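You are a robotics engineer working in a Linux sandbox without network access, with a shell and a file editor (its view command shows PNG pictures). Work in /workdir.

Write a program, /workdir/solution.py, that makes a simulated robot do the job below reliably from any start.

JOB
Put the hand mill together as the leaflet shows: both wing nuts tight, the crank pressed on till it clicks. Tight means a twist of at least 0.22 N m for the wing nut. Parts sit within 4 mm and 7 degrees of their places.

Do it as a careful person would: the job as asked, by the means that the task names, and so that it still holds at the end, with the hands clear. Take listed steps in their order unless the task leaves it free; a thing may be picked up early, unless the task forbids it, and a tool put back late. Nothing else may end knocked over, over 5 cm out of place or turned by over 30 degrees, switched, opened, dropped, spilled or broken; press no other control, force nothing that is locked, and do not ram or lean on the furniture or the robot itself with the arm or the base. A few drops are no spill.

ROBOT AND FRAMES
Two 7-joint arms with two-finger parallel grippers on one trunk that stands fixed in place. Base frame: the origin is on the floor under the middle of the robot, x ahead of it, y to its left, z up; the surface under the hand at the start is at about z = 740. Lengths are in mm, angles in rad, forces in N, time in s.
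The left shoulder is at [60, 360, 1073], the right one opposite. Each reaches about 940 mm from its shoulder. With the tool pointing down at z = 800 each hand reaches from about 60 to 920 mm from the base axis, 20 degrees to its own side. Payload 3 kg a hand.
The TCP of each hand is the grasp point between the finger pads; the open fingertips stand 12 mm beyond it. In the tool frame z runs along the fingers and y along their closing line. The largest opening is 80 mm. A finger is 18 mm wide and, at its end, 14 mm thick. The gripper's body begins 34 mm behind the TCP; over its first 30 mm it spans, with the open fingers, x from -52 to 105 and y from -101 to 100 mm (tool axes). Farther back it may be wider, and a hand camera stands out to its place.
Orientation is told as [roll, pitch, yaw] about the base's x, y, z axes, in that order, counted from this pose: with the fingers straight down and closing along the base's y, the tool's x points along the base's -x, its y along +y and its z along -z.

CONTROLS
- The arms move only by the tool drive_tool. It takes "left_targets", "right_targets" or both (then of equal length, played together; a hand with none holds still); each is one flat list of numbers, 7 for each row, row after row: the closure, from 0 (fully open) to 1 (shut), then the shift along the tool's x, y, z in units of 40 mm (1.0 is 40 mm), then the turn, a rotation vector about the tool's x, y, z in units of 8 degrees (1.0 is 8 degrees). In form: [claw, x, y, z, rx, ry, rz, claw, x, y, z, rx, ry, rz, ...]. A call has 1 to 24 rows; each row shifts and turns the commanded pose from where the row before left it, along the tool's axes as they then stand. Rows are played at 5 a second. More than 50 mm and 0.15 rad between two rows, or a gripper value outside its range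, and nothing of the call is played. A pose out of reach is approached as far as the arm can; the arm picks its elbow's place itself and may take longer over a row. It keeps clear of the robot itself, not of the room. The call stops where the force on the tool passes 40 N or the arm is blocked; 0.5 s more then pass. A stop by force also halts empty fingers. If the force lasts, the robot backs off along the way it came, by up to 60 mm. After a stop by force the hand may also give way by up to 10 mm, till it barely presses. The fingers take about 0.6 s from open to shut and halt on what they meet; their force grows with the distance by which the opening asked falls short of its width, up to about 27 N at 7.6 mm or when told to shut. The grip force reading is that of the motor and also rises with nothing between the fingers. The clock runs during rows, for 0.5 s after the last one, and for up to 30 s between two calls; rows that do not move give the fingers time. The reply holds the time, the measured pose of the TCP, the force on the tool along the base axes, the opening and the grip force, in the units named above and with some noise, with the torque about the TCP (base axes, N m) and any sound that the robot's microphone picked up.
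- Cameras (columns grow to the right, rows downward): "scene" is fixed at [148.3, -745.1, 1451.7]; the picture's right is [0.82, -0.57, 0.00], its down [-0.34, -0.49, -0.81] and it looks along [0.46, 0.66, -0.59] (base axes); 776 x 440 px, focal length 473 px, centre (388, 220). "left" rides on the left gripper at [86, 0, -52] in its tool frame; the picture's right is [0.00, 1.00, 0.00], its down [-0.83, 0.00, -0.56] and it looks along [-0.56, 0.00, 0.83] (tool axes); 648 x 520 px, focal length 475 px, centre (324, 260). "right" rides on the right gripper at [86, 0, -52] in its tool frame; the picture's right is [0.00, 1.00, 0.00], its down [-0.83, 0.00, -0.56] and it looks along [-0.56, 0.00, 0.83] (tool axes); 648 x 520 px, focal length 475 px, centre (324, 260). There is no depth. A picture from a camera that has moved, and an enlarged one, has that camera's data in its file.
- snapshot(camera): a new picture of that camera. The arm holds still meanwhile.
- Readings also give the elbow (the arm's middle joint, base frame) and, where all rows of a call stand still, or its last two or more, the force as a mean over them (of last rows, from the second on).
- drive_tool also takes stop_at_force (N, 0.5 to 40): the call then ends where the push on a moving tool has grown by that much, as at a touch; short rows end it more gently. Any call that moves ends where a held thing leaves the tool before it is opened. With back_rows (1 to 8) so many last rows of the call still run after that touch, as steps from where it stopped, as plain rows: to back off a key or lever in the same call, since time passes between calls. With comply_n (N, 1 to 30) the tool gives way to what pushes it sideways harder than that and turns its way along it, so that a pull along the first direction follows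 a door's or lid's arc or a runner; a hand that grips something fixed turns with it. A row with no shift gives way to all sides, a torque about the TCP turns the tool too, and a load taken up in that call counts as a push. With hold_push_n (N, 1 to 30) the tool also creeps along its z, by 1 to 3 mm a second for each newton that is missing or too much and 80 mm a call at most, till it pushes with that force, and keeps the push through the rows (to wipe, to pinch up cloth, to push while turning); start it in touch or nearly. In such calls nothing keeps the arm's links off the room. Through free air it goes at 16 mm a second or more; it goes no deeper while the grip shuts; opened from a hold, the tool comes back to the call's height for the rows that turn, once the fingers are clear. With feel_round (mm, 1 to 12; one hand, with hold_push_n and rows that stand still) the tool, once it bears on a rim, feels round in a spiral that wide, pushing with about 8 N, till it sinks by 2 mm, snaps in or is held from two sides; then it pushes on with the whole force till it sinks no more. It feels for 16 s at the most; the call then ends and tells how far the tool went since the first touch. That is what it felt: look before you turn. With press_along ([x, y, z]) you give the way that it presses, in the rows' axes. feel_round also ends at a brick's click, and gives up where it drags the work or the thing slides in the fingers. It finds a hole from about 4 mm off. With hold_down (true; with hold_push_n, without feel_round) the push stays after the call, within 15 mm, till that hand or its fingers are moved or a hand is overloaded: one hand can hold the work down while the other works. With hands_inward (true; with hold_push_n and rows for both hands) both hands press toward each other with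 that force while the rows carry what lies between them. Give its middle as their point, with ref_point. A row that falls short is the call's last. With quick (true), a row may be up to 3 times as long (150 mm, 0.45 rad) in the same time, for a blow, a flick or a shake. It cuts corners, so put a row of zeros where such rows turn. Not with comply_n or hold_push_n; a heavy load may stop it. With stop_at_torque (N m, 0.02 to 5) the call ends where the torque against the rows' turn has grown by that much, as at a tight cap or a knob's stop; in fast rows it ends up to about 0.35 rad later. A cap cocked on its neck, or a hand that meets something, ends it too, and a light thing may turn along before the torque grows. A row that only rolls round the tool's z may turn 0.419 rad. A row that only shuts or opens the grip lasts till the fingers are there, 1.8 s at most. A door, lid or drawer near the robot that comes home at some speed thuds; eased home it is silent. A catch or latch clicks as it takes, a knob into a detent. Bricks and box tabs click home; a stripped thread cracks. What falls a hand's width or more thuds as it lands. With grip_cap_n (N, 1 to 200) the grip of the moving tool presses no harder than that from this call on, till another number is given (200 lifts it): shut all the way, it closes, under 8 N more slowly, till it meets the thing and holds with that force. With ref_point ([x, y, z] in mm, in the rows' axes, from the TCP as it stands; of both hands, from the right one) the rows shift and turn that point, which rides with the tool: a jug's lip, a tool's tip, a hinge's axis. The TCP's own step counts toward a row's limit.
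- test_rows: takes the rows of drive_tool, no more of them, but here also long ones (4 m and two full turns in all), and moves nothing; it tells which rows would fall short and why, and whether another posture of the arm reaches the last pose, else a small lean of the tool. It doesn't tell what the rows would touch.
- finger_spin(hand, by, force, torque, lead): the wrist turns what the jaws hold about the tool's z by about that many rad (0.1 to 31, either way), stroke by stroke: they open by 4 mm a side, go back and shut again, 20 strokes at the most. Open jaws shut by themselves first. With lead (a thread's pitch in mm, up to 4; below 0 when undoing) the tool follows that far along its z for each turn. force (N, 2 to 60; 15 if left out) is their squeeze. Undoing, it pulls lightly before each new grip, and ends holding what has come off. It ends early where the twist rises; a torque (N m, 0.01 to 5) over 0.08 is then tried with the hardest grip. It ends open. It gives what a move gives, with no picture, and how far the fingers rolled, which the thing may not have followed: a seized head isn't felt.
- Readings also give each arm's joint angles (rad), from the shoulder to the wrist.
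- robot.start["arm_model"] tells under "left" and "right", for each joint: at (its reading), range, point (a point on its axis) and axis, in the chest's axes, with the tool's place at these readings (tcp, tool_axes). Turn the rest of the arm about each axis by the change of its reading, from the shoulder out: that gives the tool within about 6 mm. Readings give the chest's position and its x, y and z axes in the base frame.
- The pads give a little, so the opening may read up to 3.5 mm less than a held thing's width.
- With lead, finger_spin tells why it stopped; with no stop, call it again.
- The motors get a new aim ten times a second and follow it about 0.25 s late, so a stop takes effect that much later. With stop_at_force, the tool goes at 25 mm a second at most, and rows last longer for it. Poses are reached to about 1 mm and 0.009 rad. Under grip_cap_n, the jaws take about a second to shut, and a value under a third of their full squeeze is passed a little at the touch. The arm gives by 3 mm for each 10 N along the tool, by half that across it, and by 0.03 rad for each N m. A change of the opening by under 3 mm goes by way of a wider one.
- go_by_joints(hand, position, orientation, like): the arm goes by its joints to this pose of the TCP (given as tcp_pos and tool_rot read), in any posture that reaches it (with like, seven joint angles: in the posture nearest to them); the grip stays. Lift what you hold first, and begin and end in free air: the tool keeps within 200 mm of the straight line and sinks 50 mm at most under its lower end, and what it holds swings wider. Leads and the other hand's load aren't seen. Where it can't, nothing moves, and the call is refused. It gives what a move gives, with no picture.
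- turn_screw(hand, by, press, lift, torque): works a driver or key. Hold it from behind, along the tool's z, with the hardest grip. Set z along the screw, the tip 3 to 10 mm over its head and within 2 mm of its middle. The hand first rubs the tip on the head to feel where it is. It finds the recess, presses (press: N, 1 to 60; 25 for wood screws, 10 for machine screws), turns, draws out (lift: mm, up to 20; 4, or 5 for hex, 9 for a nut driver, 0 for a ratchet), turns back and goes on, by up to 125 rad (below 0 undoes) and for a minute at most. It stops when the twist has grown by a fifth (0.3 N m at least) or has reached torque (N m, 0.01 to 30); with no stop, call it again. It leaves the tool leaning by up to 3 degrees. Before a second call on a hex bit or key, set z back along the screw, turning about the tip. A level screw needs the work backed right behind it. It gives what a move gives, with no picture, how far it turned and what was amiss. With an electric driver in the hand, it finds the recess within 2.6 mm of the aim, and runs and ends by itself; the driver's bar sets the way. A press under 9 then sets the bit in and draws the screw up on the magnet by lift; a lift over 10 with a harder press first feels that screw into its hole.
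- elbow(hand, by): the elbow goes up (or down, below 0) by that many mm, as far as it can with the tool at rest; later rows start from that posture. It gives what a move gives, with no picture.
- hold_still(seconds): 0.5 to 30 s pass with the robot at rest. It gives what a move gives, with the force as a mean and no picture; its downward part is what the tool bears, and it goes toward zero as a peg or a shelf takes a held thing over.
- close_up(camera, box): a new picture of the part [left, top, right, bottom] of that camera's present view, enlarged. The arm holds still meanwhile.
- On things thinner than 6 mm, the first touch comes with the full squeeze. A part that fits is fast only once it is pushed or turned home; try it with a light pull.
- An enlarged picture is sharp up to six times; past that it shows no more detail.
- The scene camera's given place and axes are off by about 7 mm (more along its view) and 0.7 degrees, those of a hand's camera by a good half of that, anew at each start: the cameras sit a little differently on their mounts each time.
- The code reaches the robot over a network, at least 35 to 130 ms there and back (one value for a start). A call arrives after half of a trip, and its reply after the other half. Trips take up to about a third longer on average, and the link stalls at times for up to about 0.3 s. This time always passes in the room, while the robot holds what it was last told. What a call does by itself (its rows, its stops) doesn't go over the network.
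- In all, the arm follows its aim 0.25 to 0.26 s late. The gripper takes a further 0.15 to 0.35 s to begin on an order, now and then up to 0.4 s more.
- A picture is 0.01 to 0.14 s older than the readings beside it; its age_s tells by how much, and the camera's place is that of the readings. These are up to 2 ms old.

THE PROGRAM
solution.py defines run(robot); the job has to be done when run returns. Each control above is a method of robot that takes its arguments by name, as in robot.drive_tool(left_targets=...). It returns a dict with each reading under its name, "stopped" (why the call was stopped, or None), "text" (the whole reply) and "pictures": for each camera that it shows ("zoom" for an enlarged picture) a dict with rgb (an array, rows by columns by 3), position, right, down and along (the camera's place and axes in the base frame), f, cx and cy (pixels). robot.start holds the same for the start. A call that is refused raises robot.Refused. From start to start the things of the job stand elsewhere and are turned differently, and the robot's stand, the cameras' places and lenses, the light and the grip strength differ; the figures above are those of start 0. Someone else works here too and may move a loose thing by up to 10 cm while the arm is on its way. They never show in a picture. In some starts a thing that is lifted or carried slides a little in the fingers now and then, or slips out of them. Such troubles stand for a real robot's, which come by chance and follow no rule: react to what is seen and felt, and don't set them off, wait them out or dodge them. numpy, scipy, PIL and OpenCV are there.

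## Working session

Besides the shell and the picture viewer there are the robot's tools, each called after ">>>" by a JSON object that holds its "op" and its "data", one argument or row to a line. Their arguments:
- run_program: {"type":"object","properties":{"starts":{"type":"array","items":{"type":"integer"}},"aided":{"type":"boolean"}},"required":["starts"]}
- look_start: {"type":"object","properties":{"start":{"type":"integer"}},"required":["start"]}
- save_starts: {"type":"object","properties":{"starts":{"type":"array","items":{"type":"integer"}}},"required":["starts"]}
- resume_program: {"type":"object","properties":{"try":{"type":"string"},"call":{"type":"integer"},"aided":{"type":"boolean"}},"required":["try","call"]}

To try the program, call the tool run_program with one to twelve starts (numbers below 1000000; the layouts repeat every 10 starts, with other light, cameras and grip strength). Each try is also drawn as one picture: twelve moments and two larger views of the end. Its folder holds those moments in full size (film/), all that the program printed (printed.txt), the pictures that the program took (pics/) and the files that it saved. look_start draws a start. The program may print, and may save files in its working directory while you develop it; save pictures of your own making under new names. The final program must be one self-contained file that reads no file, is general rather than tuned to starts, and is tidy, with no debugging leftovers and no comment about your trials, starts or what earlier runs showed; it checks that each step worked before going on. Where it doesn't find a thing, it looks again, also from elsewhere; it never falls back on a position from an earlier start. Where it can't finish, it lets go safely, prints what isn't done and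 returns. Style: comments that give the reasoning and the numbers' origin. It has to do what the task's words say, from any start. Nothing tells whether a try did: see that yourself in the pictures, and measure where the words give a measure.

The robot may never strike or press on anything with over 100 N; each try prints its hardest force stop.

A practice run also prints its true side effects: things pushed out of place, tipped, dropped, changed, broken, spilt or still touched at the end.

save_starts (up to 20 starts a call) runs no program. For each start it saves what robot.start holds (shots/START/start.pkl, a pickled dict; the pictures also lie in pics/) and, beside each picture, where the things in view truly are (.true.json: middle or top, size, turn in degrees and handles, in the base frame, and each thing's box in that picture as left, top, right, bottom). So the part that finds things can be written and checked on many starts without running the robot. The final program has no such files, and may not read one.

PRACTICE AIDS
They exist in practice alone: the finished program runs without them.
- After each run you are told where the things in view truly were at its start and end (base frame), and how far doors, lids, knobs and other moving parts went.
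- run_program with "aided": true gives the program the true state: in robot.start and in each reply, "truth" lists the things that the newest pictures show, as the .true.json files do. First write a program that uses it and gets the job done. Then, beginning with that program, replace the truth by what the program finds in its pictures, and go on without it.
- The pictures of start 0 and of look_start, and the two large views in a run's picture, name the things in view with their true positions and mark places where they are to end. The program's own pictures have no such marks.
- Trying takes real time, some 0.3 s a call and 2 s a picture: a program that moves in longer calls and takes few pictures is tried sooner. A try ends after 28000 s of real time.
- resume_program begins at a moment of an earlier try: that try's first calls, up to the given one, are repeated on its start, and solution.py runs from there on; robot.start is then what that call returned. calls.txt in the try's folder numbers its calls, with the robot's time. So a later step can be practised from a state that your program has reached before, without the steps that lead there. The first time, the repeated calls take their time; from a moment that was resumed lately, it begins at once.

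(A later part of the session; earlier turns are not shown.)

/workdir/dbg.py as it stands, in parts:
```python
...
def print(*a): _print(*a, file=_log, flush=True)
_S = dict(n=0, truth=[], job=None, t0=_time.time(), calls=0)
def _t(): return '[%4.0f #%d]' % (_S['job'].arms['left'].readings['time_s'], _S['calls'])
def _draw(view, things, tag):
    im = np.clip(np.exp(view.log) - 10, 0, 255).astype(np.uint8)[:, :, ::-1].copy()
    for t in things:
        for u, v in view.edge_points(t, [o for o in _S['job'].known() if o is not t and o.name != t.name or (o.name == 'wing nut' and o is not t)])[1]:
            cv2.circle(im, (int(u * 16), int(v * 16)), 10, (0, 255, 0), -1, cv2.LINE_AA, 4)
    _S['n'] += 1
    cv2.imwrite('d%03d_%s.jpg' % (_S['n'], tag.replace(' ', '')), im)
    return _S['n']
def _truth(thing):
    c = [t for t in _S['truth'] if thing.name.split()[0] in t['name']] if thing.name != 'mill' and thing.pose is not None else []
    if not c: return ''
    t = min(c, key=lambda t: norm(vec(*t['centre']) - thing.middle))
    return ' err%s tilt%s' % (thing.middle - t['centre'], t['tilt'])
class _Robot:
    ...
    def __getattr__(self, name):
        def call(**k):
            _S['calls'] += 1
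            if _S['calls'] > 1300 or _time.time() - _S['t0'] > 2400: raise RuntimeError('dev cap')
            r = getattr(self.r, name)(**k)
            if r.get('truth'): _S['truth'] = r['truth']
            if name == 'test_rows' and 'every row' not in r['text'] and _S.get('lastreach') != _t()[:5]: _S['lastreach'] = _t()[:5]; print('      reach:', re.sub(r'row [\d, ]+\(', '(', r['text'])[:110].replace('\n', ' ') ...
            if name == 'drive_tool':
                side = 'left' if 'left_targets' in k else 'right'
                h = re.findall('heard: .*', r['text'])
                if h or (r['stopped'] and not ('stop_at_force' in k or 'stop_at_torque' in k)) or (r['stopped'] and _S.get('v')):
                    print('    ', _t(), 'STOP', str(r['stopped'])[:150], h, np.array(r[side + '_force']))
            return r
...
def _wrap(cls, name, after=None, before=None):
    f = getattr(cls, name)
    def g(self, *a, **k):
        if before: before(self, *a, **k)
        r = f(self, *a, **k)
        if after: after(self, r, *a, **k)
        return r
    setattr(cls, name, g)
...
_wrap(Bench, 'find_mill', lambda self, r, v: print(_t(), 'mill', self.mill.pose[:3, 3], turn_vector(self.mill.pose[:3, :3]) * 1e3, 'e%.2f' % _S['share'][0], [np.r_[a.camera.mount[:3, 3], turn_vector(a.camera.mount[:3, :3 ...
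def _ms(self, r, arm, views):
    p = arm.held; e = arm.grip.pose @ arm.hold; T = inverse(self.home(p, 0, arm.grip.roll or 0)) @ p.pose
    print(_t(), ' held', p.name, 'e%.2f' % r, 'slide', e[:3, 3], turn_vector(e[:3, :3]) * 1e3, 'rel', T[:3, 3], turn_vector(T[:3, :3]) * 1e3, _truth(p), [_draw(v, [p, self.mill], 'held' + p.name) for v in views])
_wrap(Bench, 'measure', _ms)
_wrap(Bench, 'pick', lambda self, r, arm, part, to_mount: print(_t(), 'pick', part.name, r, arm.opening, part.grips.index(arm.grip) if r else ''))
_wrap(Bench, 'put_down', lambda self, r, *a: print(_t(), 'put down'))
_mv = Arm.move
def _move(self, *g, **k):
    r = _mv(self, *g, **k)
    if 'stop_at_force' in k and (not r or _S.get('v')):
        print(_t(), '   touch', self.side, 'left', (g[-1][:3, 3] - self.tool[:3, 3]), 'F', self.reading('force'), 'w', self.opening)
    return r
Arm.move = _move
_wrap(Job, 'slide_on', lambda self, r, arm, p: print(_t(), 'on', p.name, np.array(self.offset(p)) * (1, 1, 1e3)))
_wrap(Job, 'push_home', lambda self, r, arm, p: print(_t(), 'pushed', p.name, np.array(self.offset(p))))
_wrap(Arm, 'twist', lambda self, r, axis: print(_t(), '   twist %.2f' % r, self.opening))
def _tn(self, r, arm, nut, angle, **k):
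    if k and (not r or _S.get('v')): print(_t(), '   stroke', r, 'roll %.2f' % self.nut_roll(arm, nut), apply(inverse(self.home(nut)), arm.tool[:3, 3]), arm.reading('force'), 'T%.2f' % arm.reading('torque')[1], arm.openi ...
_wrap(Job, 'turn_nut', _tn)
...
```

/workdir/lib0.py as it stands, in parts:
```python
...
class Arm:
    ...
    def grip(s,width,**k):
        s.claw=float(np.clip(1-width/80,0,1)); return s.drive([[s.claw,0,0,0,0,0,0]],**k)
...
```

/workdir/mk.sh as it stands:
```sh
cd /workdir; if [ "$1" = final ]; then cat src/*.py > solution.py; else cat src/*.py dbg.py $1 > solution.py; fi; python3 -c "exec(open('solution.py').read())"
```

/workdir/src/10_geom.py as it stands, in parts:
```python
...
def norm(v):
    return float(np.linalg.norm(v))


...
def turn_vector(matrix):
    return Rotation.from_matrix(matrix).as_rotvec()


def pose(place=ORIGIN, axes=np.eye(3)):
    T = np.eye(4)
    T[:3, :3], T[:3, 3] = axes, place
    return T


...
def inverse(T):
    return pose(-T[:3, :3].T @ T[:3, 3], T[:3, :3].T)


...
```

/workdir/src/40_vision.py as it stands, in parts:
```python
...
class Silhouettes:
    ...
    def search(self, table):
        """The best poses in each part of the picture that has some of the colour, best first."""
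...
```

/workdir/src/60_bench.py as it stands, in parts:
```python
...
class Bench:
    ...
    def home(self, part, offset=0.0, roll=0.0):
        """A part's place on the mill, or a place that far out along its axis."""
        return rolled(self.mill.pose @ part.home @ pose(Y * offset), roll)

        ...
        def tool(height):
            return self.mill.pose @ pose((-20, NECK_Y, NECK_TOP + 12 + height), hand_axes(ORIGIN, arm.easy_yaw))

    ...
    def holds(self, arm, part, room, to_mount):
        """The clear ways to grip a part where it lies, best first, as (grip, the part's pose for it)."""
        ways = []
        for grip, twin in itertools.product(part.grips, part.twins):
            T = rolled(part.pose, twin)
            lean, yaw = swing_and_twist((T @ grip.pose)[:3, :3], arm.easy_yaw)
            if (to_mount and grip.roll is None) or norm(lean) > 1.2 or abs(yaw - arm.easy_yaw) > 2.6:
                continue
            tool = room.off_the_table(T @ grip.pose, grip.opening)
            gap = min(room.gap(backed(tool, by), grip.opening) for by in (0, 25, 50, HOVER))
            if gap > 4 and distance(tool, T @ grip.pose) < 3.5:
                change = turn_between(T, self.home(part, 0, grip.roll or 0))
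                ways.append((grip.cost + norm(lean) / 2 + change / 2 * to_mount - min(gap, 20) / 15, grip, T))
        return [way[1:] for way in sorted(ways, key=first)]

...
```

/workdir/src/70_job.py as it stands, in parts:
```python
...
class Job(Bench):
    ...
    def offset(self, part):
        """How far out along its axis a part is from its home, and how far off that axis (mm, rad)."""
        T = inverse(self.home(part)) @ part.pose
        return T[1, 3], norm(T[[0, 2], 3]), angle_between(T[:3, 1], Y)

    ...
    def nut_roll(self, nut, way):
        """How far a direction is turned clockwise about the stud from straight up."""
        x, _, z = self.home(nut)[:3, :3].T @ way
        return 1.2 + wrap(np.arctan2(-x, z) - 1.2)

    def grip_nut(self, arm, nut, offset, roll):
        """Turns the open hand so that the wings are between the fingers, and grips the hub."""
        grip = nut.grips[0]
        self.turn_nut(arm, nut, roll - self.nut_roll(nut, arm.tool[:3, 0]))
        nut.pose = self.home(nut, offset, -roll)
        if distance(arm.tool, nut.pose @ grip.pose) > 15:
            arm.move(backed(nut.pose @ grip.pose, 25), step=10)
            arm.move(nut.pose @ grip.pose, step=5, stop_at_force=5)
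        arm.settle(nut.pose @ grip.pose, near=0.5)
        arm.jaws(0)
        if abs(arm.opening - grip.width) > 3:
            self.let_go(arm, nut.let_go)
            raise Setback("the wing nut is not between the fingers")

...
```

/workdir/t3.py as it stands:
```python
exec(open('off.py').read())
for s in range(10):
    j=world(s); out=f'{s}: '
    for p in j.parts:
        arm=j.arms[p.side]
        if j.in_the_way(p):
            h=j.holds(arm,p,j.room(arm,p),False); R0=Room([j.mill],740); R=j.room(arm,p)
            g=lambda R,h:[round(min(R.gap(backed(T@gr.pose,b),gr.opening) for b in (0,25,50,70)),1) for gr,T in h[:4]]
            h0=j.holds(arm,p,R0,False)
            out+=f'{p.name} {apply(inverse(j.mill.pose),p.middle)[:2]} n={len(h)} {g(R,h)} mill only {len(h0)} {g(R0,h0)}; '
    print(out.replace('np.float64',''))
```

```bash
cd /workdir; python3 - <<'E'
def sub(f,a,b,cnt=1):
    s=open(f).read(); assert a in s,(f,a); open(f,'w').write(s.replace(a,b,cnt))
f='src/60_bench.py'
sub(f,"if (to_mount and grip.roll is None) or norm(lean) > 1.2 or abs(yaw - arm.easy_yaw) > 2.6:","if (to_mount and grip.roll is None) or norm(lean) > 1.2:")
sub(f,"ways.append((grip.cost + norm(lean) / 2 + change / 2 * to_mount - min(gap, 20) / 15, grip, T))","""awkward = norm(lean) / 2 + change / 2 * to_mount + 3 * max(abs(yaw - arm.easy_yaw) - 2.4, 0)
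                ways.append((grip.cost + awkward - min(gap, 20) / 15, grip, T))""")
f='dbg.py'
s=open(f).read()
i=s.index("def _ms(self"); j=s.index("_wrap(Bench, 'pick'")
s=s[:i]+'''def _ms(self, r, arm, views):
    p = arm.held; e = arm.grip.pose @ arm.hold; T = inverse(self.home(p, 0, arm.grip.roll or 0)) @ p.pose
    print(_t(), ' held', p.name, _S['bf'], 'slide', e[:3, 3], turn_vector(e[:3, :3]) * 1e3, 'rel', T[:3, 3], turn_vector(T[:3, :3]) * 1e3, _truth(p), [_draw(v, [p, self.mill], 'held' + p.name) for v in views]); _S['bf'] = ''
_wrap(Bench, 'measure', _ms)
_S['bf'] = ''
_wrap(Bench, 'best_fit', lambda self, r, part, g, fr, sl, views: _S.update(bf=_S['bf'] + 'e%.2f ' % r, views=views))
_wrap(Bench, 'feel_mills_height', lambda self, r, arm: print(_t(), 'felt %.1f -> %.1f' % (r, self.mill.pose[2, 3] + r)))
_insp = Job.inspect
def _inspect(self, arm, p):
    try: _insp(self, arm, p)
    finally:
        print(_t(), ' inspect', p.name, _S['bf'], *([np.array(self.offset(p)) * (1, 1, 1e3), _truth(p)] if p.pose is not None else []), [_draw(v, [p] if p.pose is not None else [], 'insp' + p.name) for v in _S['views']]); _S['bf'] = ''
Job.inspect = _inspect
_wrap(Arm, 'force', lambda self, r: print(_t(), '   force', r, self.tool[:3, 3], self.opening))
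_wrap(Part, 'lost', before=lambda self: print(_t(), 'LOST', self.name, self.middle, [(t['centre'], t['tilt'], t['yaw']) for t in _S['truth'] if self.name.split()[0] in t['name']]))
'''+s[j:]
s=s.replace("self.nut_roll(arm, nut)","self.nut_roll(nut, arm.tool[:3, 0])")
s=s.replace("""                if h or (r['stopped'] and not ('stop_at_force' in k or 'stop_at_torque' in k)) or (r['stopped'] and _S.get('v')):
                    print('    ', _t(), 'STOP', str(r['stopped'])[:150], h, np.array(r[side + '_force']))""",
"""                h += re.findall('.*leant.*', r['text'])
                if h or (r['stopped'] and not re.search('as much as was asked|by the amount asked', r['stopped'])):
                    print('    ', _t(), 'STOP', str(r['stopped'])[:250], h, np.array(r[side + '_force']), np.array(r[side + '_tcp_pos']), r[side + '_opening'])""")
s=s.replace("_S['calls'] > 1300 or _time.time() - _S['t0'] > 2400","_S['calls'] > 1600 or _time.time() - _S['t0'] > 3600")
open(f,'w').write(s)
E
python3 t3.py; sh mk.sh
```

```text
0: 
1: wing nut [-44.  70.] n=1 [(3.4)] mill only 3 [(3.4), (3.4), (3.4)]; crank [ -54. -264.] n=9 [(7.0), (7.0), (7.0), (4.2)] mill only 13 [(5.2), (7.0), (7.0), (7.0)]; 
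2: wing nut [ 67. 163.] n=49 [(6.5), (6.5), (6.5), (3.6)] mill only 54 [(6.5), (6.5), (6.5), (3.6)]; 
3: wing nut [ 30. 116.] n=8 [(5.9), (3.6), (3.6), (3.6)] mill only 23 [(5.9), (3.4), (3.6), (3.6)]; 
4: hopper [   3. -205.] n=34 [(45.2), (39.7), (35.0), (35.8)] mill only 34 [(45.2), (39.7), (35.0), (35.8)]; 
5: 
6: 
7: wing nut [-64.  90.] n=13 [(3.4), (3.6), (3.6), (3.4)] mill only 15 [(3.4), (3.4), (3.6), (3.6)]; 
8: 
9: wing nut [-4. 49.] n=6 [(3.3), (3.3), (3.3), (3.3)] mill only 6 [(3.3), (3.3), (3.3), (3.3)]; 
```

>>> {"op": "run_program", "data": {
  "starts": [30,31,32,33,34,35,36,37,38,39],
  "aided": true
}}

```text
start 30: the program ran to its end; ended at 1049 s after 759 calls; force stops 0; side effects: none; picture: runs/027_start30/film.png
truly, at the start (base frame, mm): mill auger middle [566.0, 243.0, 758.0], turned -13.0 degrees; eared grinding plate middle [910.0, 178.0, 787.0], turned 0.0 degrees; hubbed grinding plate middle [910.0, 253.0, 786.0], turned 121.0 degrees; mill bridge middle [684.0, 26.0, 750.0], turned 73.0 degrees; mill hopper middle [820.0, -364.0, 782.0], turned 80.0 degrees; wing nut middle [842.0, 361.0, 751.0], turned -107.0 degrees; wing nut middle [671.0, 304.0, 751.0], turned -131.0 degrees; mill crank middle [660.0, -440.0, 752.0], turned 153.0 degrees
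truly, at the end (base frame, mm): eared grinding plate middle [650.0, -127.0, 879.0], turned -179.0 degrees; hubbed grinding plate middle [650.0, -108.0, 878.0], turned 0.0 degrees; mill bridge middle [650.0, -102.0, 879.0], turned 179.0 degrees; mill hopper middle [650.0, -178.0, 950.0], turned 73.0 degrees; wing nut middle [710.0, -74.0, 880.0], turned -180.0 degrees; wing nut middle [590.0, -74.0, 880.0], turned -180.0 degrees; mill crank middle [651.0, -285.0, 832.0], turned 175.0 degrees
Trying again: the fingers did not get hold of the wing nut.
Done: the mill is put together.

start 31: the program ran to its end; ended at 1208 s after 923 calls; force stops 1, the hardest at 44 N; side effects: none; picture: runs/027_start31/film.png
truly, at the start (base frame, mm): mill auger middle [680.0, 192.0, 758.0], turned 24.0 degrees; eared grinding plate middle [910.0, 178.0, 787.0], turned 0.0 degrees; hubbed grinding plate middle [910.0, 253.0, 786.0], turned 121.0 degrees; mill bridge middle [648.0, -4.0, 750.0], turned 90.0 degrees; mill hopper middle [775.0, -390.0, 782.0], turned 115.0 degrees; wing nut middle [780.0, 205.0, 751.0], turned -25.0 degrees; wing nut middle [606.0, -60.0, 751.0], turned 26.0 degrees; mill crank middle [596.0, -394.0, 752.0], turned 179.0 degrees
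truly, at the end (base frame, mm): mill auger middle [650.0, -178.0, 879.0], turned 0.0 degrees; eared grinding plate middle [650.0, -127.0, 879.0], turned -165.0 degrees; hubbed grinding plate middle [650.0, -109.0, 878.0], turned 0.0 degrees; mill bridge middle [650.0, -102.0, 879.0], turned 168.0 degrees; mill hopper middle [650.0, -178.0, 949.0], turned 116.0 degrees; wing nut middle [710.0, -74.0, 880.0], turned 0.0 degrees; wing nut middle [590.0, -74.0, 880.0], turned 0.0 degrees; mill crank middle [651.0, -286.0, 833.0], turned 172.0 degrees
Trying again: the wing nut is not between the fingers.
Trying again: the crank had to be moved first.
Trying again: the crank had to be moved first.
Trying again: the crank had to be moved first.
Trying again: the crank had to be moved first.
Trying again: the fingers did not get hold of the crank.
Done: the mill is put together.

start 32: the program ran to its end; ended at 1091 s after 805 calls; force stops 1, the hardest at 46 N; side effects: none; picture: runs/027_start32/film.png
truly, at the start (base frame, mm): mill auger middle [611.0, 302.0, 758.0], turned -32.0 degrees; eared grinding plate middle [910.0, 278.0, 787.0], turned 0.0 degrees; hubbed grinding plate middle [910.0, 353.0, 786.0], turned 121.0 degrees; mill bridge middle [746.0, 64.0, 750.0], turned 96.0 degrees; mill hopper middle [809.0, -251.0, 782.0], turned 15.0 degrees; wing nut middle [717.0, 133.0, 751.0], turned 10.0 degrees; wing nut middle [593.0, 109.0, 751.0], turned -99.0 degrees; mill crank middle [589.0, -306.0, 752.0], turned 177.0 degrees
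truly, at the end (base frame, mm): eared grinding plate middle [650.0, -27.0, 879.0], turned -179.0 degrees; hubbed grinding plate middle [650.0, -8.0, 878.0], turned 0.0 degrees; mill bridge middle [651.0, -2.0, 879.0], turned 176.0 degrees; mill hopper middle [650.0, -78.0, 949.0], turned 8.0 degrees; wing nut middle [710.0, 26.0, 880.0], turned 0.0 degrees; wing nut middle [590.0, 26.0, 880.0], turned 0.0 degrees; mill crank middle [651.0, -185.0, 832.0], turned 177.0 degrees
Trying again: the wing nut is not between the fingers.
Done: the mill is put together.

start 33: the program ran to its end; ended at 1094 s after 792 calls; force stops 3, the hardest at 48 N; side effects: none; picture: runs/027_start33/film.png
truly, at the start (base frame, mm): mill auger middle [570.0, 293.0, 758.0], turned -6.0 degrees; eared grinding plate middle [910.0, 278.0, 787.0], turned 0.0 degrees; hubbed grinding plate middle [910.0, 353.0, 786.0], turned 121.0 degrees; mill bridge middle [745.0, 165.0, 750.0], turned 80.0 degrees; mill hopper middle [735.0, -197.0, 782.0], turned 38.0 degrees; wing nut middle [680.0, 86.0, 751.0], turned 167.0 degrees; wing nut middle [794.0, 376.0, 751.0], turned 69.0 degrees; mill crank middle [694.0, -396.0, 752.0], turned 162.0 degrees
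truly, at the end (base frame, mm): eared grinding plate middle [650.0, -27.0, 879.0], turned -178.0 degrees; hubbed grinding plate middle [650.0, -7.0, 878.0], turned 0.0 degrees; mill bridge middle [651.0, -2.0, 879.0], turned 178.0 degrees; mill hopper middle [650.0, -78.0, 950.0], turned 45.0 degrees; wing nut middle [590.0, 26.0, 880.0], turned -180.0 degrees; wing nut middle [710.0, 26.0, 880.0], turned 0.0 degrees; mill crank middle [640.0, -185.0, 834.0], turned 1.0 degrees
Trying again: the wing nut is not between the fingers.
Trying again: the wing nut is not between the fingers.
Done: the mill is put together.

start 34: the program ran to its end; ended at 1127 s after 873 calls; force stops 1, the hardest at 44 N; side effects: none; picture: runs/027_start34/film.png
truly, at the start (base frame, mm): mill auger middle [609.0, 233.0, 758.0], turned 0.0 degrees; eared grinding plate middle [910.0, 178.0, 787.0], turned 0.0 degrees; hubbed grinding plate middle [910.0, 253.0, 786.0], turned 121.0 degrees; mill bridge middle [629.0, -1.0, 750.0], turned 81.0 degrees; mill hopper middle [653.0, -335.0, 782.0], turned 161.0 degrees; wing nut middle [658.0, 82.0, 751.0], turned -88.0 degrees; wing nut middle [739.0, 298.0, 751.0], turned 163.0 degrees; mill crank middle [668.0, -486.0, 752.0], turned -177.0 degrees
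truly, at the end (base frame, mm): eared grinding plate middle [650.0, -127.0, 879.0], turned -178.0 degrees; hubbed grinding plate middle [650.0, -109.0, 878.0], turned 24.0 degrees; mill bridge middle [650.0, -102.0, 879.0], turned -180.0 degrees; mill hopper middle [607.0, -541.0, 782.0], turned 164.0 degrees; wing nut middle [590.0, -74.0, 880.0], turned 0.0 degrees; wing nut middle [710.0, -74.0, 880.0], turned 0.0 degrees; mill crank middle [649.0, -460.0, 752.0], turned -177.0 degrees
Trying again: the wing nut is not between the fingers.
Trying again: the crank had to be moved first.
Trying again: the crank had to be moved first.
Trying again: the crank had to be moved first.
Trying again: the crank had to be moved first.
Trying again: the crank had to be moved first.
Trying again: the crank had to be moved first.
Stopped: the crank had to be moved first.
Not done: crank, hopper

start 35: the program ran to its end; ended at 1075 s after 787 calls; force stops 1, the hardest at 46 N; side effects: none; picture: runs/027_start35/film.png
truly, at the start (base frame, mm): mill auger middle [583.0, 255.0, 758.0], turned 20.0 degrees; eared grinding plate middle [910.0, 228.0, 787.0], turned 0.0 degrees; hubbed grinding plate middle [910.0, 303.0, 786.0], turned 121.0 degrees; mill bridge middle [708.0, 74.0, 750.0], turned 113.0 degrees; mill hopper middle [786.0, -242.0, 782.0], turned -42.0 degrees; wing nut middle [814.0, 347.0, 751.0], turned 79.0 degrees; wing nut middle [685.0, 336.0, 751.0], turned 153.0 degrees; mill crank middle [606.0, -380.0, 752.0], turned -153.0 degrees
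truly, at the end (base frame, mm): eared grinding plate middle [650.0, -77.0, 879.0], turned -177.0 degrees; hubbed grinding plate middle [650.0, -58.0, 878.0], turned 0.0 degrees; mill bridge middle [651.0, -52.0, 879.0], turned 178.0 degrees; mill hopper middle [650.0, -128.0, 950.0], turned -43.0 degrees; wing nut middle [710.0, -24.0, 880.0], turned 0.0 degrees; wing nut middle [590.0, -24.0, 880.0], turned -180.0 degrees; mill crank middle [651.0, -236.0, 833.0], turned 168.0 degrees
Trying again: the wing nut is not between the fingers.
Trying again: the wing nut is not between the fingers.
Trying again: the crank slipped out of the fingers.
Done: the mill is put together.

start 36: the program ran to its end; ended at 1053 s after 754 calls; force stops 0; side effects: none; picture: runs/027_start36/film.png
truly, at the start (base frame, mm): mill auger middle [610.0, 287.0, 758.0], turned 3.0 degrees; eared grinding plate middle [960.0, 228.0, 787.0], turned 0.0 degrees; hubbed grinding plate middle [960.0, 303.0, 786.0], turned 121.0 degrees; mill bridge middle [740.0, 26.0, 750.0], turned 90.0 degrees; mill hopper middle [796.0, -176.0, 782.0], turned 39.0 degrees; wing nut middle [814.0, 117.0, 751.0], turned 159.0 degrees; wing nut middle [715.0, 265.0, 751.0], turned -33.0 degrees; mill crank middle [740.0, -338.0, 752.0], turned 166.0 degrees
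truly, at the end (base frame, mm): eared grinding plate middle [700.0, -77.0, 879.0], turned -178.0 degrees; hubbed grinding plate middle [699.0, -58.0, 878.0], turned 0.0 degrees; mill bridge middle [700.0, -52.0, 879.0], turned -179.0 degrees; mill hopper middle [700.0, -128.0, 949.0], turned 36.0 degrees; wing nut middle [640.0, -24.0, 880.0], turned 0.0 degrees; wing nut middle [760.0, -24.0, 880.0], turned 0.0 degrees; mill crank middle [700.0, -236.0, 832.0], turned 27.0 degrees
Done: the mill is put together.

start 37: the program ran to its end; ended at 1088 s after 796 calls; force stops 2, the hardest at 44 N; side effects: none; picture: runs/027_start37/film.png
truly, at the start (base frame, mm): mill auger middle [596.0, 328.0, 758.0], turned 2.0 degrees; eared grinding plate middle [910.0, 278.0, 787.0], turned 0.0 degrees; hubbed grinding plate middle [910.0, 353.0, 786.0], turned 121.0 degrees; mill bridge middle [731.0, 166.0, 750.0], turned 80.0 degrees; mill hopper middle [745.0, -209.0, 782.0], turned -20.0 degrees; wing nut middle [767.0, 403.0, 751.0], turned -113.0 degrees; wing nut middle [586.0, 60.0, 751.0], turned -116.0 degrees; mill crank middle [693.0, -398.0, 752.0], turned 148.0 degrees
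truly, at the end (base frame, mm): mill auger middle [650.0, -78.0, 879.0], turned 0.0 degrees; eared grinding plate middle [650.0, -27.0, 879.0], turned -174.0 degrees; hubbed grinding plate middle [650.0, -8.0, 878.0], turned 0.0 degrees; mill bridge middle [651.0, -2.0, 879.0], turned 177.0 degrees; mill hopper middle [650.0, -78.0, 950.0], turned -16.0 degrees; wing nut middle [710.0, 26.0, 880.0], turned -180.0 degrees; wing nut middle [590.0, 26.0, 880.0], turned -180.0 degrees; mill crank middle [636.0, -186.0, 835.0], turned 1.0 degrees
Trying again: the wing nut is not between the fingers.
Trying again: the wing nut is not between the fingers.
Trying again: the wing nut is not between the fingers.
Trying again: the wing nut is not between the fingers.
Done: the mill is put together.

start 38: the program ran to its end; ended at 1021 s after 711 calls; force stops 1, the hardest at 50 N; side effects: none; picture: runs/027_start38/film.png
truly, at the start (base frame, mm): mill auger middle [678.0, 280.0, 758.0], turned -6.0 degrees; eared grinding plate middle [910.0, 228.0, 787.0], turned 0.0 degrees; hubbed grinding plate middle [910.0, 303.0, 786.0], turned 121.0 degrees; mill bridge middle [622.0, 72.0, 750.0], turned 84.0 degrees; mill hopper middle [813.0, -296.0, 782.0], turned 100.0 degrees; wing nut middle [794.0, 122.0, 751.0], turned 151.0 degrees; wing nut middle [782.0, 301.0, 751.0], turned 12.0 degrees; mill crank middle [631.0, -345.0, 752.0], turned 173.0 degrees
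truly, at the end (base frame, mm): eared grinding plate middle [650.0, -77.0, 879.0], turned -150.0 degrees; hubbed grinding plate middle [650.0, -58.0, 878.0], turned 0.0 degrees; mill bridge middle [651.0, -52.0, 879.0], turned 157.0 degrees; mill hopper middle [650.0, -128.0, 950.0], turned 102.0 degrees; wing nut middle [710.0, -24.0, 880.0], turned -180.0 degrees; wing nut middle [590.0, -24.0, 880.0], turned 0.0 degrees; mill crank middle [648.0, -235.0, 833.0], turned 5.0 degrees
Trying again: the wing nut is not between the fingers.
Trying again: the wing nut is not between the fingers.
Done: the mill is put together.

start 39: the program ran to its end; ended at 453 s after 417 calls; force stops 0; side effects: none; picture: runs/027_start39/film.png
truly, at the start (base frame, mm): mill auger middle [591.0, 399.0, 758.0], turned 4.0 degrees; eared grinding plate middle [910.0, 378.0, 787.0], turned 0.0 degrees; hubbed grinding plate middle [910.0, 453.0, 786.0], turned 121.0 degrees; mill bridge middle [633.0, 252.0, 750.0], turned 104.0 degrees; mill hopper middle [722.0, -117.0, 782.0], turned -27.0 degrees; wing nut middle [646.0, 119.0, 751.0], turned 12.0 degrees; wing nut middle [820.0, 315.0, 751.0], turned -98.0 degrees; mill crank middle [609.0, -293.0, 752.0], turned 160.0 degrees
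truly, at the end (base frame, mm): mill auger middle [650.0, 21.0, 879.0], turned 178.0 degrees; eared grinding plate middle [650.0, 74.0, 879.0], turned 85.0 degrees; hubbed grinding plate middle [650.0, 91.0, 878.0], turned 180.0 degrees; mill bridge middle [650.0, 98.0, 879.0], turned 90.0 degrees; mill hopper middle [722.0, -117.0, 782.0], turned -27.0 degrees; wing nut middle [633.0, 93.0, 747.0], turned 142.0 degrees; wing nut middle [820.0, 315.0, 751.0], turned -98.0 degrees; mill crank middle [609.0, -293.0, 752.0], turned 160.0 degrees
Trying again: the wing nut slipped out of the fingers.
Trying again: the wing nut slipped out of the fingers.
Trying again: the wing nut is not to be seen.
Trying again: the wing nut lies where it cannot be gripped.
Trying again: the wing nut lies where it cannot be gripped.
Trying again: the wing nut lies where it cannot be gripped.
Trying again: the wing nut lies where it cannot be gripped.
Stopped: the wing nut lies where it cannot be gripped.
Not done: wing nut, wing nut, crank, hopper
```

```bash
cd /workdir; grep -h felt runs/027_start3*/log.txt | tr '\n' ' '; echo; sed -n '/DONE bridge/,$p' runs/027_start38/log.txt | cut -c1-260
```

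```text
[  50 #43] felt 1.1 -> 880.7 [  50 #45] felt -0.1 -> 880.8 [  51 #43] felt 1.4 -> 880.5 [  48 #42] felt 1.2 -> 880.5 [  47 #42] felt 0.7 -> 880.6 [  51 #42] felt 0.6 -> 880.5 [  50 #42] felt 1.8 -> 880.6 [  53 #43] felt 0.9 -> 880.5 [  49 #43] felt 1.5 -> 880.3 [  45 #42] felt -1.0 -> 880.3 
[ 264 #230] == DONE bridge real 372
[ 272 #235] saw wing nut [783.2 300.6 750.4] s1.55  err[ 1.2 -0.4 -0.6] tilt0 30
[ 283 #244] pick wing nut True 14.2 0
[ 292 #252]  held wing nut e0.88  slide [-0.2  2.   0.4] [  3.4 -11.1  -0.4] rel [-1.3 33.3  1.2] [ 3.7 -8.6 -5.9]  err[ 0.5 -0.4  0.4] tilt90 [31, 32]
[ 295 #257]  held wing nut e0.87  slide [0.1 1.8 0.1] [ 10.4 -10.4  -2.1] rel [ 0.2 24.4 -0.1] [5.9 3.3 0.4]  err[-0.1 -0.2  0. ] tilt91 [33, 34]
[ 299 #260]    touch left left [-0.4 -3.  -0.1] F [ 0.4 -0.6  0.4] w 14.2
[ 299 #260] on wing nut [6.5 0.5 6.3]
     [ 477 #338] STOP stopped in row 3 (left hand): the force on the tool passed its limit at 50 N (the readings are from after the stop); the commanded pose is now the measured one [] [-0.2 -0.8  1.2] [592.8 -22.5 895.8] 48.4
[ 479 #339]    touch left left [ -2.9   2.8 -16.4] F [-0.5 -0.5  1.4] w 48.4
[ 480 #340]    touch left left [ -2.    2.5 -13.6] F [ 0.3 -0.5  2.2] w 48.4
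Trying again: the wing nut is not between the fingers.
[ 490 #349]  inspect wing nut e0.87  [ 0.5  0.2 15.3]  err[ 0.1 -0.2  0.2] tilt90 [35, 36]
[ 531 #371]    touch left left [-2.5  3.7 -7.6] F [0.3 0.  3.8] w 48.3
Trying again: the wing nut is not between the fingers.
[ 563 #387]  inspect wing nut e0.85  [-0.   0.2 10.5]  err[-0.2 -0.7 -0. ] tilt90 [37, 38]
[ 575 #395]    stroke False roll 1.24 [ 0.4 13.3 -0.2] [-0.2  0.3 -0.2] T-0.04 13.6
[ 583 #405]    twist 0.20 14.0
[ 586 #409]    twist 0.24 14.0
[ 589 #413]    twist 0.28 14.1
[ 592 #417]    twist 0.28 14.1
[ 595 #421]    twist 0.39 14.3
[ 599 #425]  inspect wing nut e0.85  [0.1 0.4 6.7]  err[ 0.  -0.6  0.3] tilt90 [39, 40]
[ 599 #425] == DONE wing nut real 787
[ 606 #429] saw wing nut [794.5 121.2 750.3] s1.66  err[ 0.5 -0.8 -0.7] tilt0 41
[ 618 #440] pick wing nut True 14.1 0
[ 626 #447]  held wing nut e0.88  slide [0.  1.8 1.2] [ 21.1 -10.4  -7.2] rel [-0.3 32.5 -0.1] [ 27.9 -13.6  -6.8]  err[0.5 0.1 0.5] tilt89 [42, 43]
[ 631 #455]  held wing nut e0.87  slide [0.1 1.6 1.1] [15.6 -8.2 -7.7] rel [-0.4 24.4 -0.5] [-5.1  0.7  1. ]  err[ 0.4  0.1 -0.3] tilt91 [44, 45]
[ 637 #461]    touch left left [-0.4 -3.2  0.3] F [-0.1  0.   0.1] w 14.1
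[ 637 #461] on wing nut [6.7 0.5 3. ]
[ 832 #551]    stroke False roll 2.23 [-0.2 12.9 -0.7] [ 0.6 -0.3  0.3] T-0.06 13.3
[ 850 #573]    twist 0.37 14.4
[ 854 #577]  inspect wing nut e0.85  [-0.2  0.4 13.5]  err[-0.4 -0.6  0.2] tilt90 [46, 47]
[ 854 #577] == DONE wing nut real 1052
[ 868 #587]  inspect wing nut e0.85  [0.2 0.2 4.9]  err[-0.  -0.5  0.2] tilt90 [48, 49]
[ 882 #596]    stroke False roll 1.96 [ 0.7 14.  -0.1] [0.2 1.1 0.3] T0.09 13.7
[ 886 #601]    twist 0.44 14.1
[ 889 #605]  inspect wing nut e0.86  [0.2 0.4 7.4]  err[ 0.  -0.5  0.3] tilt90 [50, 51]
[ 889 #605] == DONE wing nut real 1088
[ 894 #609] saw crank [ 630.5 -345.   752.2] s1.42  err[-0.5  0.   0.2] tilt90 52
[ 906 #619] pick crank True 23.7 1
[ 914 #626]  held crank e0.81  slide [0.6 0.  0.4] [-17.4  -8.4   2.5] rel [ 0.3 33.  -0.5] [-18.6 -10.7   1.7]  err[ 0.7 -0.4  0.5] tilt89 [53, 54]
[ 919 #634]  held crank e0.81  slide [ 0.9 -0.3  0.3] [-17.5  -8.4   2.5] rel [ 0.3 27.6 -0.1] [ 0.3 -0.8  2.3]  err[ 0.7 -0.1  0.8] tilt90 [55, 56]
     [ 924 #640] STOP None ['heard: snap'] [ 2.7 -4.3 -1.6] [ 745.7 -248.   884.9] 23.7
[ 926 #640] on crank [-3.5  0.9  3.9]
[ 928 #642]    force [ 3.1 -3.1 -1.6] [ 745.5 -248.8  885. ] 23.7
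[ 930 #644]    force [ 1.5 -1.2 -0.8] [ 745.3 -249.   884.8] 23.7
[ 932 #646]    force [ 1.6  2.8 -0.5] [ 744.4 -249.7  884.5] 23.7
[ 934 #648]    force [-0.2  2.5 -0.7] [ 744.7 -250.9  884.2] 23.7
[ 936 #650]    force [ 0.3  2.8 -0.6] [ 744.6 -252.2  884.6] 23.7
[ 938 #652]    force [-1.1  5.3 -1.1] [ 744.5 -252.4  884.3] 23.7
[ 957 #663]  inspect crank e0.73  [-1.6  0.7  1.5]  err[0.1 0.  0.2] tilt90 [57, 58]
[ 957 #663] == DONE crank real 1187
[ 966 #667] saw hopper [ 813.4 -296.1  783.1] s1.59  err[ 0.4 -0.1  1.1] tilt0 59
[ 978 #678] pick hopper True 2.9 0
[ 994 #689]  held hopper e0.67 e0.67  slide [-3.1 -1.5  4.5] [-20.9  46.4  11.7] rel [-3.4 40.9  3.7] [-19.1  50.5  10.3]  err[0.  0.3 1.4] tilt1 [60, 61]
[1001 #697]  held hopper e0.68 e0.68  slide [-3.2 -1.6  4.8] [-22.2  47.3  10.7] rel [ 0.4 35.   0.9] [-4.1  0.5 -1.5]  err[0.3 0.5 1.4] tilt0 [62, 63]
[1010 #703] on hopper [0.7 0.5 4.9]
[1013 #707]  inspect hopper e0.66  [ 1.6  0.9 18.9]  err[-0.1  0.2  1. ] tilt1 [64, 65]
[1013 #707] == DONE hopper real 1267
Done: the mill is put together.
```

```bash
cd /workdir; for s in 31 32 33 34 35 37; do echo == $s; grep -B2 -A3 "passed its limit\|blocked" runs/027_start$s/log.txt | cut -c1-100,200-330 | head -24; done
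```

```text
== 31
[ 375 #340]    touch left left [-0.  -3.5  0.2] F [ 0.5  0.4 -0.1] w 14.1
[ 375 #340] on wing nut [7.  0.3 4.1]
     [ 560 #427] STOP stopped in row 3 (left hand): the force on the tool passed its limit at 44 N ( ] [591.5 -74.2 895.7] 52.4
[ 563 #428]    touch left left [ -2.    1.9 -15.3] F [-0.2 -0.5  0. ] w 48.2
[ 564 #429]    touch left left [ -1.3   1.5 -12.4] F [ 0.2 -0.9  1.2] w 48.2
Trying again: the wing nut is not between the fingers.
== 32
[ 373 #342]    touch left left [ 0.4 -3.1  0.3] F [-0.6 -0.1 -0.1] w 14.2
[ 373 #342] on wing nut [6.6 0.6 0.9]
     [ 574 #431] STOP stopped in row 2 (left hand): the force on the tool passed its limit at 46 N ([596.2  26.  896.1] 48.3
[ 576 #432]    touch left left [ -5.4   3.5 -16. ] F [0.4 0.  2.3] w 48.3
[ 577 #433]    touch left left [ -4.8   3.  -13.1] F [-0.3  0.3  0.5] w 48.3
Trying again: the wing nut is not between the fingers.
== 33
[ 178 #143]  held eared plate e0.82  slide [-0.7  0.1  0.9] [ 4.8 -6.   7. ] rel [ 0.3 68.9  0.7] [-
[ 185 #149] on eared plate [23.2  1.   2.8]
     [ 185 #150] STOP stopped in row 1 (left hand): the force on the tool passed its limit at 40 N (5] [641.3  -2.5 912.2] 12.7
[ 201 #158] pushed eared plate [0. 0. 0.]
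[ 201 #160]  inspect eared plate e0.81  [-0.   1.1  2.2]  err[-0.2 -0.2  0.4] tilt90 [18, 19]
[ 201 #160] == DONE eared plate real 254
--
[ 335 #287]    touch left left [-0.6 -3.2  0.1] F [ 0.5  0.5 -0.5] w 13.9
[ 335 #287] on wing nut [6.7 0.6 3.9]
     [ 505 #365] STOP stopped in row 3 (left hand): the force on the tool passed its limit at 48 N (1] [588.3  25.5 896.1] 48.6
[ 507 #366]    touch left left [  1.2   4.5 -16. ] F [-0.1 -0.2  2.7] w 48.7
[ 508 #367]    touch left left [  0.8   3.3 -13.2] F [-0.1 -0.4  2.5] w 48.6
Trying again: the wing nut is not between the fingers.
[ 518 #376]  inspect wing nut e0.87  [1.1 0.6 5.4]  err[ 0.3 -0.4  0.4] tilt90 [39, 40]
     [ 558 #398] STOP stopped in row 3 (left hand): the force on the tool passed its limit at 43 N (9] [589.1  26.1 895.3] 48.3
[ 560 #399]    touch left left [  0.2   3.2 -15.2] F [0.7 0.7 1.7] w 48.3
[ 562 #400]    touch left left [  0.9   3.1 -12.4] F [0.4 0.3 1.4] w 48.3
Trying again: the wing nut is not between the fingers.
== 34
[ 351 #314]    touch left left [ 0.  -3.2  0. ] F [-1.5 -0.4 -1.6] w 14.2
[ 351 #314] on wing nut [6.7 0.  5.1]
     [ 519 #391] STOP stopped in row 3 (left hand): the force on the tool passed its limit at 44 N (4] [591.7 -71.3 896. ] 52.4
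[ 521 #392]    touch left left [ -1.5   1.7 -16. ] F [ 0.1 -0.1  1.1] w 47.5
[ 522 #393]    touch left left [ -1.    0.6 -12.8] F [-0.5  0.8  1.4] w 47.6
Trying again: the wing nut is not between the fingers.
== 35
[ 316 #289]    touch left left [ 0.  -3.3  0. ] F [-0.1 -0.6 -0.5] w 14.2
[ 316 #289] on wing nut [6.8 0.  0.7]
     [ 508 #372] STOP stopped in row 3 (left hand): the force on the tool passed its limit at 46 N (5] [591.6 -23.8 895.7] 52.7
[ 510 #373]    touch left left [ -2.    2.7 -15.6] F [ 0.1 -1.1  1.1] w 62.5
[ 511 #374]    touch left left [ -1.7   2.2 -13.1] F [-0.3  0.4  0.9] w 48.4
Trying again: the wing nut is not between the fingers.
== 37
[ 337 #303]    touch left left [-0.3 -3.3  0.2] F [ 0.1  0.8 -0.6] w 14.1
[ 337 #303] on wing nut [6.8 0.4 3.2]
     [ 470 #366] STOP stopped in row 3 (left hand): the force on the tool passed its limit at 44 N (7] [587.9  26.3 895.7] 48.2
[ 472 #367]    touch left left [  1.5   4.9 -15.5] F [0.9 0.5 1.8] w 48.5
[ 473 #368]    touch left left [  1.4   4.  -12.8] F [-0.6 -0.3  0.3] w 48.5
Trying again: the wing nut is not between the fingers.
[ 482 #377]  inspect wing nut e0.85  [ 2.4  0.2 19.1]  err[-0.4 -0.3  0.3] tilt90 [39, 40]
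     [ 504 #389] STOP stopped in row 3 (left hand): the force on the tool passed its limit at 43 N (3] [587.7  28.1 895. ] 52.0
[ 506 #390]    touch left left [  1.6   3.6 -14.4] F [-0.4  0.2  0.8] w 62.6
[ 507 #391]    touch left left [  1.6   3.1 -12.3] F [-0.2  0.3  1.4] w 48.3
Trying again: the wing nut is not between the fingers.
```

```bash
cd /workdir; sed -n '258,275p;322,345p' runs/027_start38/calls.txt | tr '\n' ';'; echo;  sed -n '346,395p' runs/027_start38/calls.txt | tr '\n' ';'; echo; grep -h "on wing nut" runs/025*/log.txt runs/027*/log.txt | cut -c12-50 | tr '\n' ' '; grep -h "stroke" runs/027*/log.txt | cut -c1-120
```

```text
258 296.8 s drive_tool;259 297.5 s drive_tool;260 299.1 s drive_tool;261 304.5 s drive_tool;262 306.5 s drive_tool;263 311.9 s drive_tool;264 312.7 s drive_tool;265 313.4 s drive_tool;266 314.8 s drive_tool;267 320.3 s drive_tool;268 321.9 s drive_tool;269 327.3 s drive_tool;270 328.1 s drive_tool;271 328.9 s drive_tool;272 330.2 s drive_tool;273 335.6 s drive_tool;274 337.2 s drive_tool;275 342.6 s drive_tool;322 444.4 s drive_tool;323 445.2 s drive_tool;324 445.9 s drive_tool;325 447.3 s drive_tool;326 452.7 s drive_tool;327 454.3 s drive_tool;328 459.7 s drive_tool;329 460.5 s drive_tool;330 461.2 s drive_tool;331 462.0 s drive_tool;332 462.8 s drive_tool;333 463.6 s drive_tool;334 465.3 s drive_tool;335 470.6 s drive_tool;336 471.8 s drive_tool;337 477.2 s drive_tool;338 478.3 s drive_tool;339 479.3 s drive_tool;340 480.4 s drive_tool;341 481.8 s drive_tool;342 483.8 s drive_tool;343 485.8 s drive_tool;344 486.6 s drive_tool;345 488.6 s drive_tool;
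346 488.7 s test_rows;347 489.7 s drive_tool;348 489.7 s snapshot;349 489.8 s close_up;350 496.6 s drive_tool;351 498.0 s drive_tool;352 499.6 s drive_tool;353 500.4 s drive_tool;354 501.2 s drive_tool;355 501.9 s drive_tool;356 502.7 s drive_tool;357 503.5 s drive_tool;358 504.7 s drive_tool;359 505.9 s drive_tool;360 507.1 s drive_tool;361 512.5 s drive_tool;362 513.3 s drive_tool;363 514.1 s drive_tool;364 514.9 s drive_tool;365 515.6 s drive_tool;366 516.4 s drive_tool;367 518.1 s drive_tool;368 523.5 s drive_tool;369 524.7 s drive_tool;370 530.1 s drive_tool;371 531.2 s drive_tool;372 536.8 s drive_tool;373 539.0 s drive_tool;374 541.0 s drive_tool;375 541.1 s test_rows;376 546.5 s drive_tool;377 546.5 s test_rows;378 550.3 s drive_tool;379 551.1 s drive_tool;380 553.1 s drive_tool;381 553.2 s test_rows;382 558.7 s drive_tool;383 559.5 s drive_tool;384 559.6 s test_rows;385 563.3 s drive_tool;386 563.4 s snapshot;387 563.5 s close_up;388 565.8 s drive_tool;389 567.1 s drive_tool;390 568.9 s drive_tool;391 569.7 s drive_tool;392 570.5 s drive_tool;393 571.3 s drive_tool;394 572.5 s drive_tool;395 574.8 s drive_tool;
 on wing nut [5.3 0.1 8.8]  on wing nut [5.7 0.6 1.8]  on wing nut [6.7 0.2 2.2]  on wing nut [6.7 0.2 2. ]  on wing nut [7.  0.3 4.1]  on wing nut [6.8 0.5 9.2]  on wing nut [6.6 0.6 0.9]  on wing nut [6.4 0.2 4.6]  on wing nut [6.7 0.6 3.9]  on wing nut [6.7 0.8 1.9]  on wing nut [6.7 0.  5.1]  on wing nut [6.8 0.2 2.6]  on wing nut [6.8 0.  0.7]  on wing nut [6.3 0.1 1.4]  on wing nut [6.5 0.3 4.2]  on wing nut [6.3 0.3 3.2]  on wing nut [6.8 0.4 3.2]  on wing nut [7.  0.7 7.3]  on wing nut [6.5 0.5 6.3]  on wing nut [6.7 0.5 3. ] [ 572 #419]    stroke False roll 1.19 [-0.4 13.9 -0.7] [-0.2  1.  -0.4] T-0.06 13.4
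[ 835 #579]    stroke False roll 1.82 [-0.3 14.4 -0.9] [ 0.6  0.1 -0.2] T0.00 13.4
[ 870 #613]    stroke False roll 0.52 [ 0.1 13.  -1.4] [-1.2  0.6 -1.1] T0.08 13.7
[ 908 #647]    stroke False roll 1.98 [ 1.5 14.1  0. ] [-0.4  1.3 -0.2] T0.19 13.3
[ 604 #453]    stroke False roll 1.30 [-0.5 13.8 -0.6] [ 0.2 -1.1  0.1] T0.04 13.2
[ 870 #624]    stroke False roll 2.27 [-0.3 13.9 -1. ] [0.2 0.2 0.8] T0.01 13.2
[ 918 #666]    stroke False roll 2.13 [ 0.9 13.8 -0. ] [1.4 0.1 0. ] T-0.02 13.1
[ 616 #457]    stroke False roll 1.21 [ 0.6 13.9 -0.8] [ 0.9 -0.3 -0.7] T0.01 13.4
[ 880 #622]    stroke False roll 2.15 [-1.2 13.  -1. ] [ 0.  -0.1  1.1] T-0.07 13.4
[ 910 #652]    stroke False roll 0.55 [-0.4 14.1 -1. ] [-0.3  0.2  1. ] T-0.02 13.4
[ 957 #698]    stroke False roll 1.97 [ 0.1 14.2 -0.3] [1.3 0.7 0.1] T-0.05 13.1
[ 602 #425]    stroke False roll 1.18 [-0.6 13.5 -0.2] [ 0.4  0.5 -0.4] T0.01 13.1
[ 869 #588]    stroke False roll 0.33 [-0.2 14.3  0.1] [0.2 0.5 0.3] T0.04 13.2
[ 918 #641]    stroke False roll 0.56 [ 0.3 13.6 -0.5] [-2.2  1.   1. ] T0.06 13.2
[ 954 #675]    stroke False roll 1.94 [ 1.3 13.9 -0.1] [ 0.2  0.9 -0.9] T0.09 13.5
[ 574 #423]    stroke False roll 1.21 [-0.3 13.5 -0.5] [-0.3 -0.3  0. ] T0.04 13.5
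[ 838 #585]    stroke False roll 2.11 [-0.5 14.  -0.6] [-1.   0.   0.9] T-0.02 13.4
[ 868 #614]    stroke False roll 0.48 [-0.1 13.4 -1.1] [ 0.  -0.3 -0.4] T-0.01 13.5
[ 916 #662]    stroke False roll 1.97 [ 1. 14.  0.] [2.  1.6 0. ] T0.06 13.5
[ 581 #418]    stroke False roll 0.79 [-0.3 13.3 -0. ] [-0.6 -0.8 -0.6] T0.03 14.1
[ 837 #578]    stroke False roll 2.07 [ 0.  14.2 -0.5] [-0.8  0.5  0.7] T-0.04 13.2
[ 863 #604]    stroke False roll 0.53 [ 0.5 14.  -0.9] [0.8 1.3 0.3] T-0.06 13.2
[ 910 #652]    stroke False roll 1.57 [ 0.2 14.7 -0.3] [0.3 0.4 0.6] T-0.05 14.1
[ 550 #393]    stroke False roll 1.20 [-0.7 14.  -0.5] [-0.4  0.1  0.3] T0.06 13.4
[ 816 #556]    stroke False roll 2.32 [-0.3 13.9 -0.5] [ 1.   0.9 -0.8] T-0.07 13.2
[ 846 #584]    stroke False roll 0.53 [-0.3 14.8 -0.6] [-0.2  0.   0.8] T-0.04 13.3
[ 891 #628]    stroke False roll 1.96 [ 1.  13.6 -0. ] [0.2 0.1 0.5] T-0.02 13.2
[ 643 #470]    stroke False roll 0.79 [ 0.3 13.1 -0.1] [0.7 0.  0. ] T-0.04 13.9
[ 899 #627]    stroke False roll 2.07 [-3.8 13.1 -2.7] [ 1.6 -0.1 -0.8] T-0.01 13.4
[ 950 #674]    stroke False roll 1.90 [ 0.9 13.7 -0.4] [ 0.3  0.2 -0.4] T0.12 13.5
[ 575 #395]    stroke False roll 1.24 [ 0.4 13.3 -0.2] [-0.2  0.3 -0.2] T-0.04 13.6
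[ 832 #551]    stroke False roll 2.23 [-0.2 12.9 -0.7] [ 0.6 -0.3  0.3] T-0.06 13.3
[ 882 #596]    stroke False roll 1.96 [ 0.7 14.  -0.1] [0.2 1.1 0.3] T0.09 13.7
```

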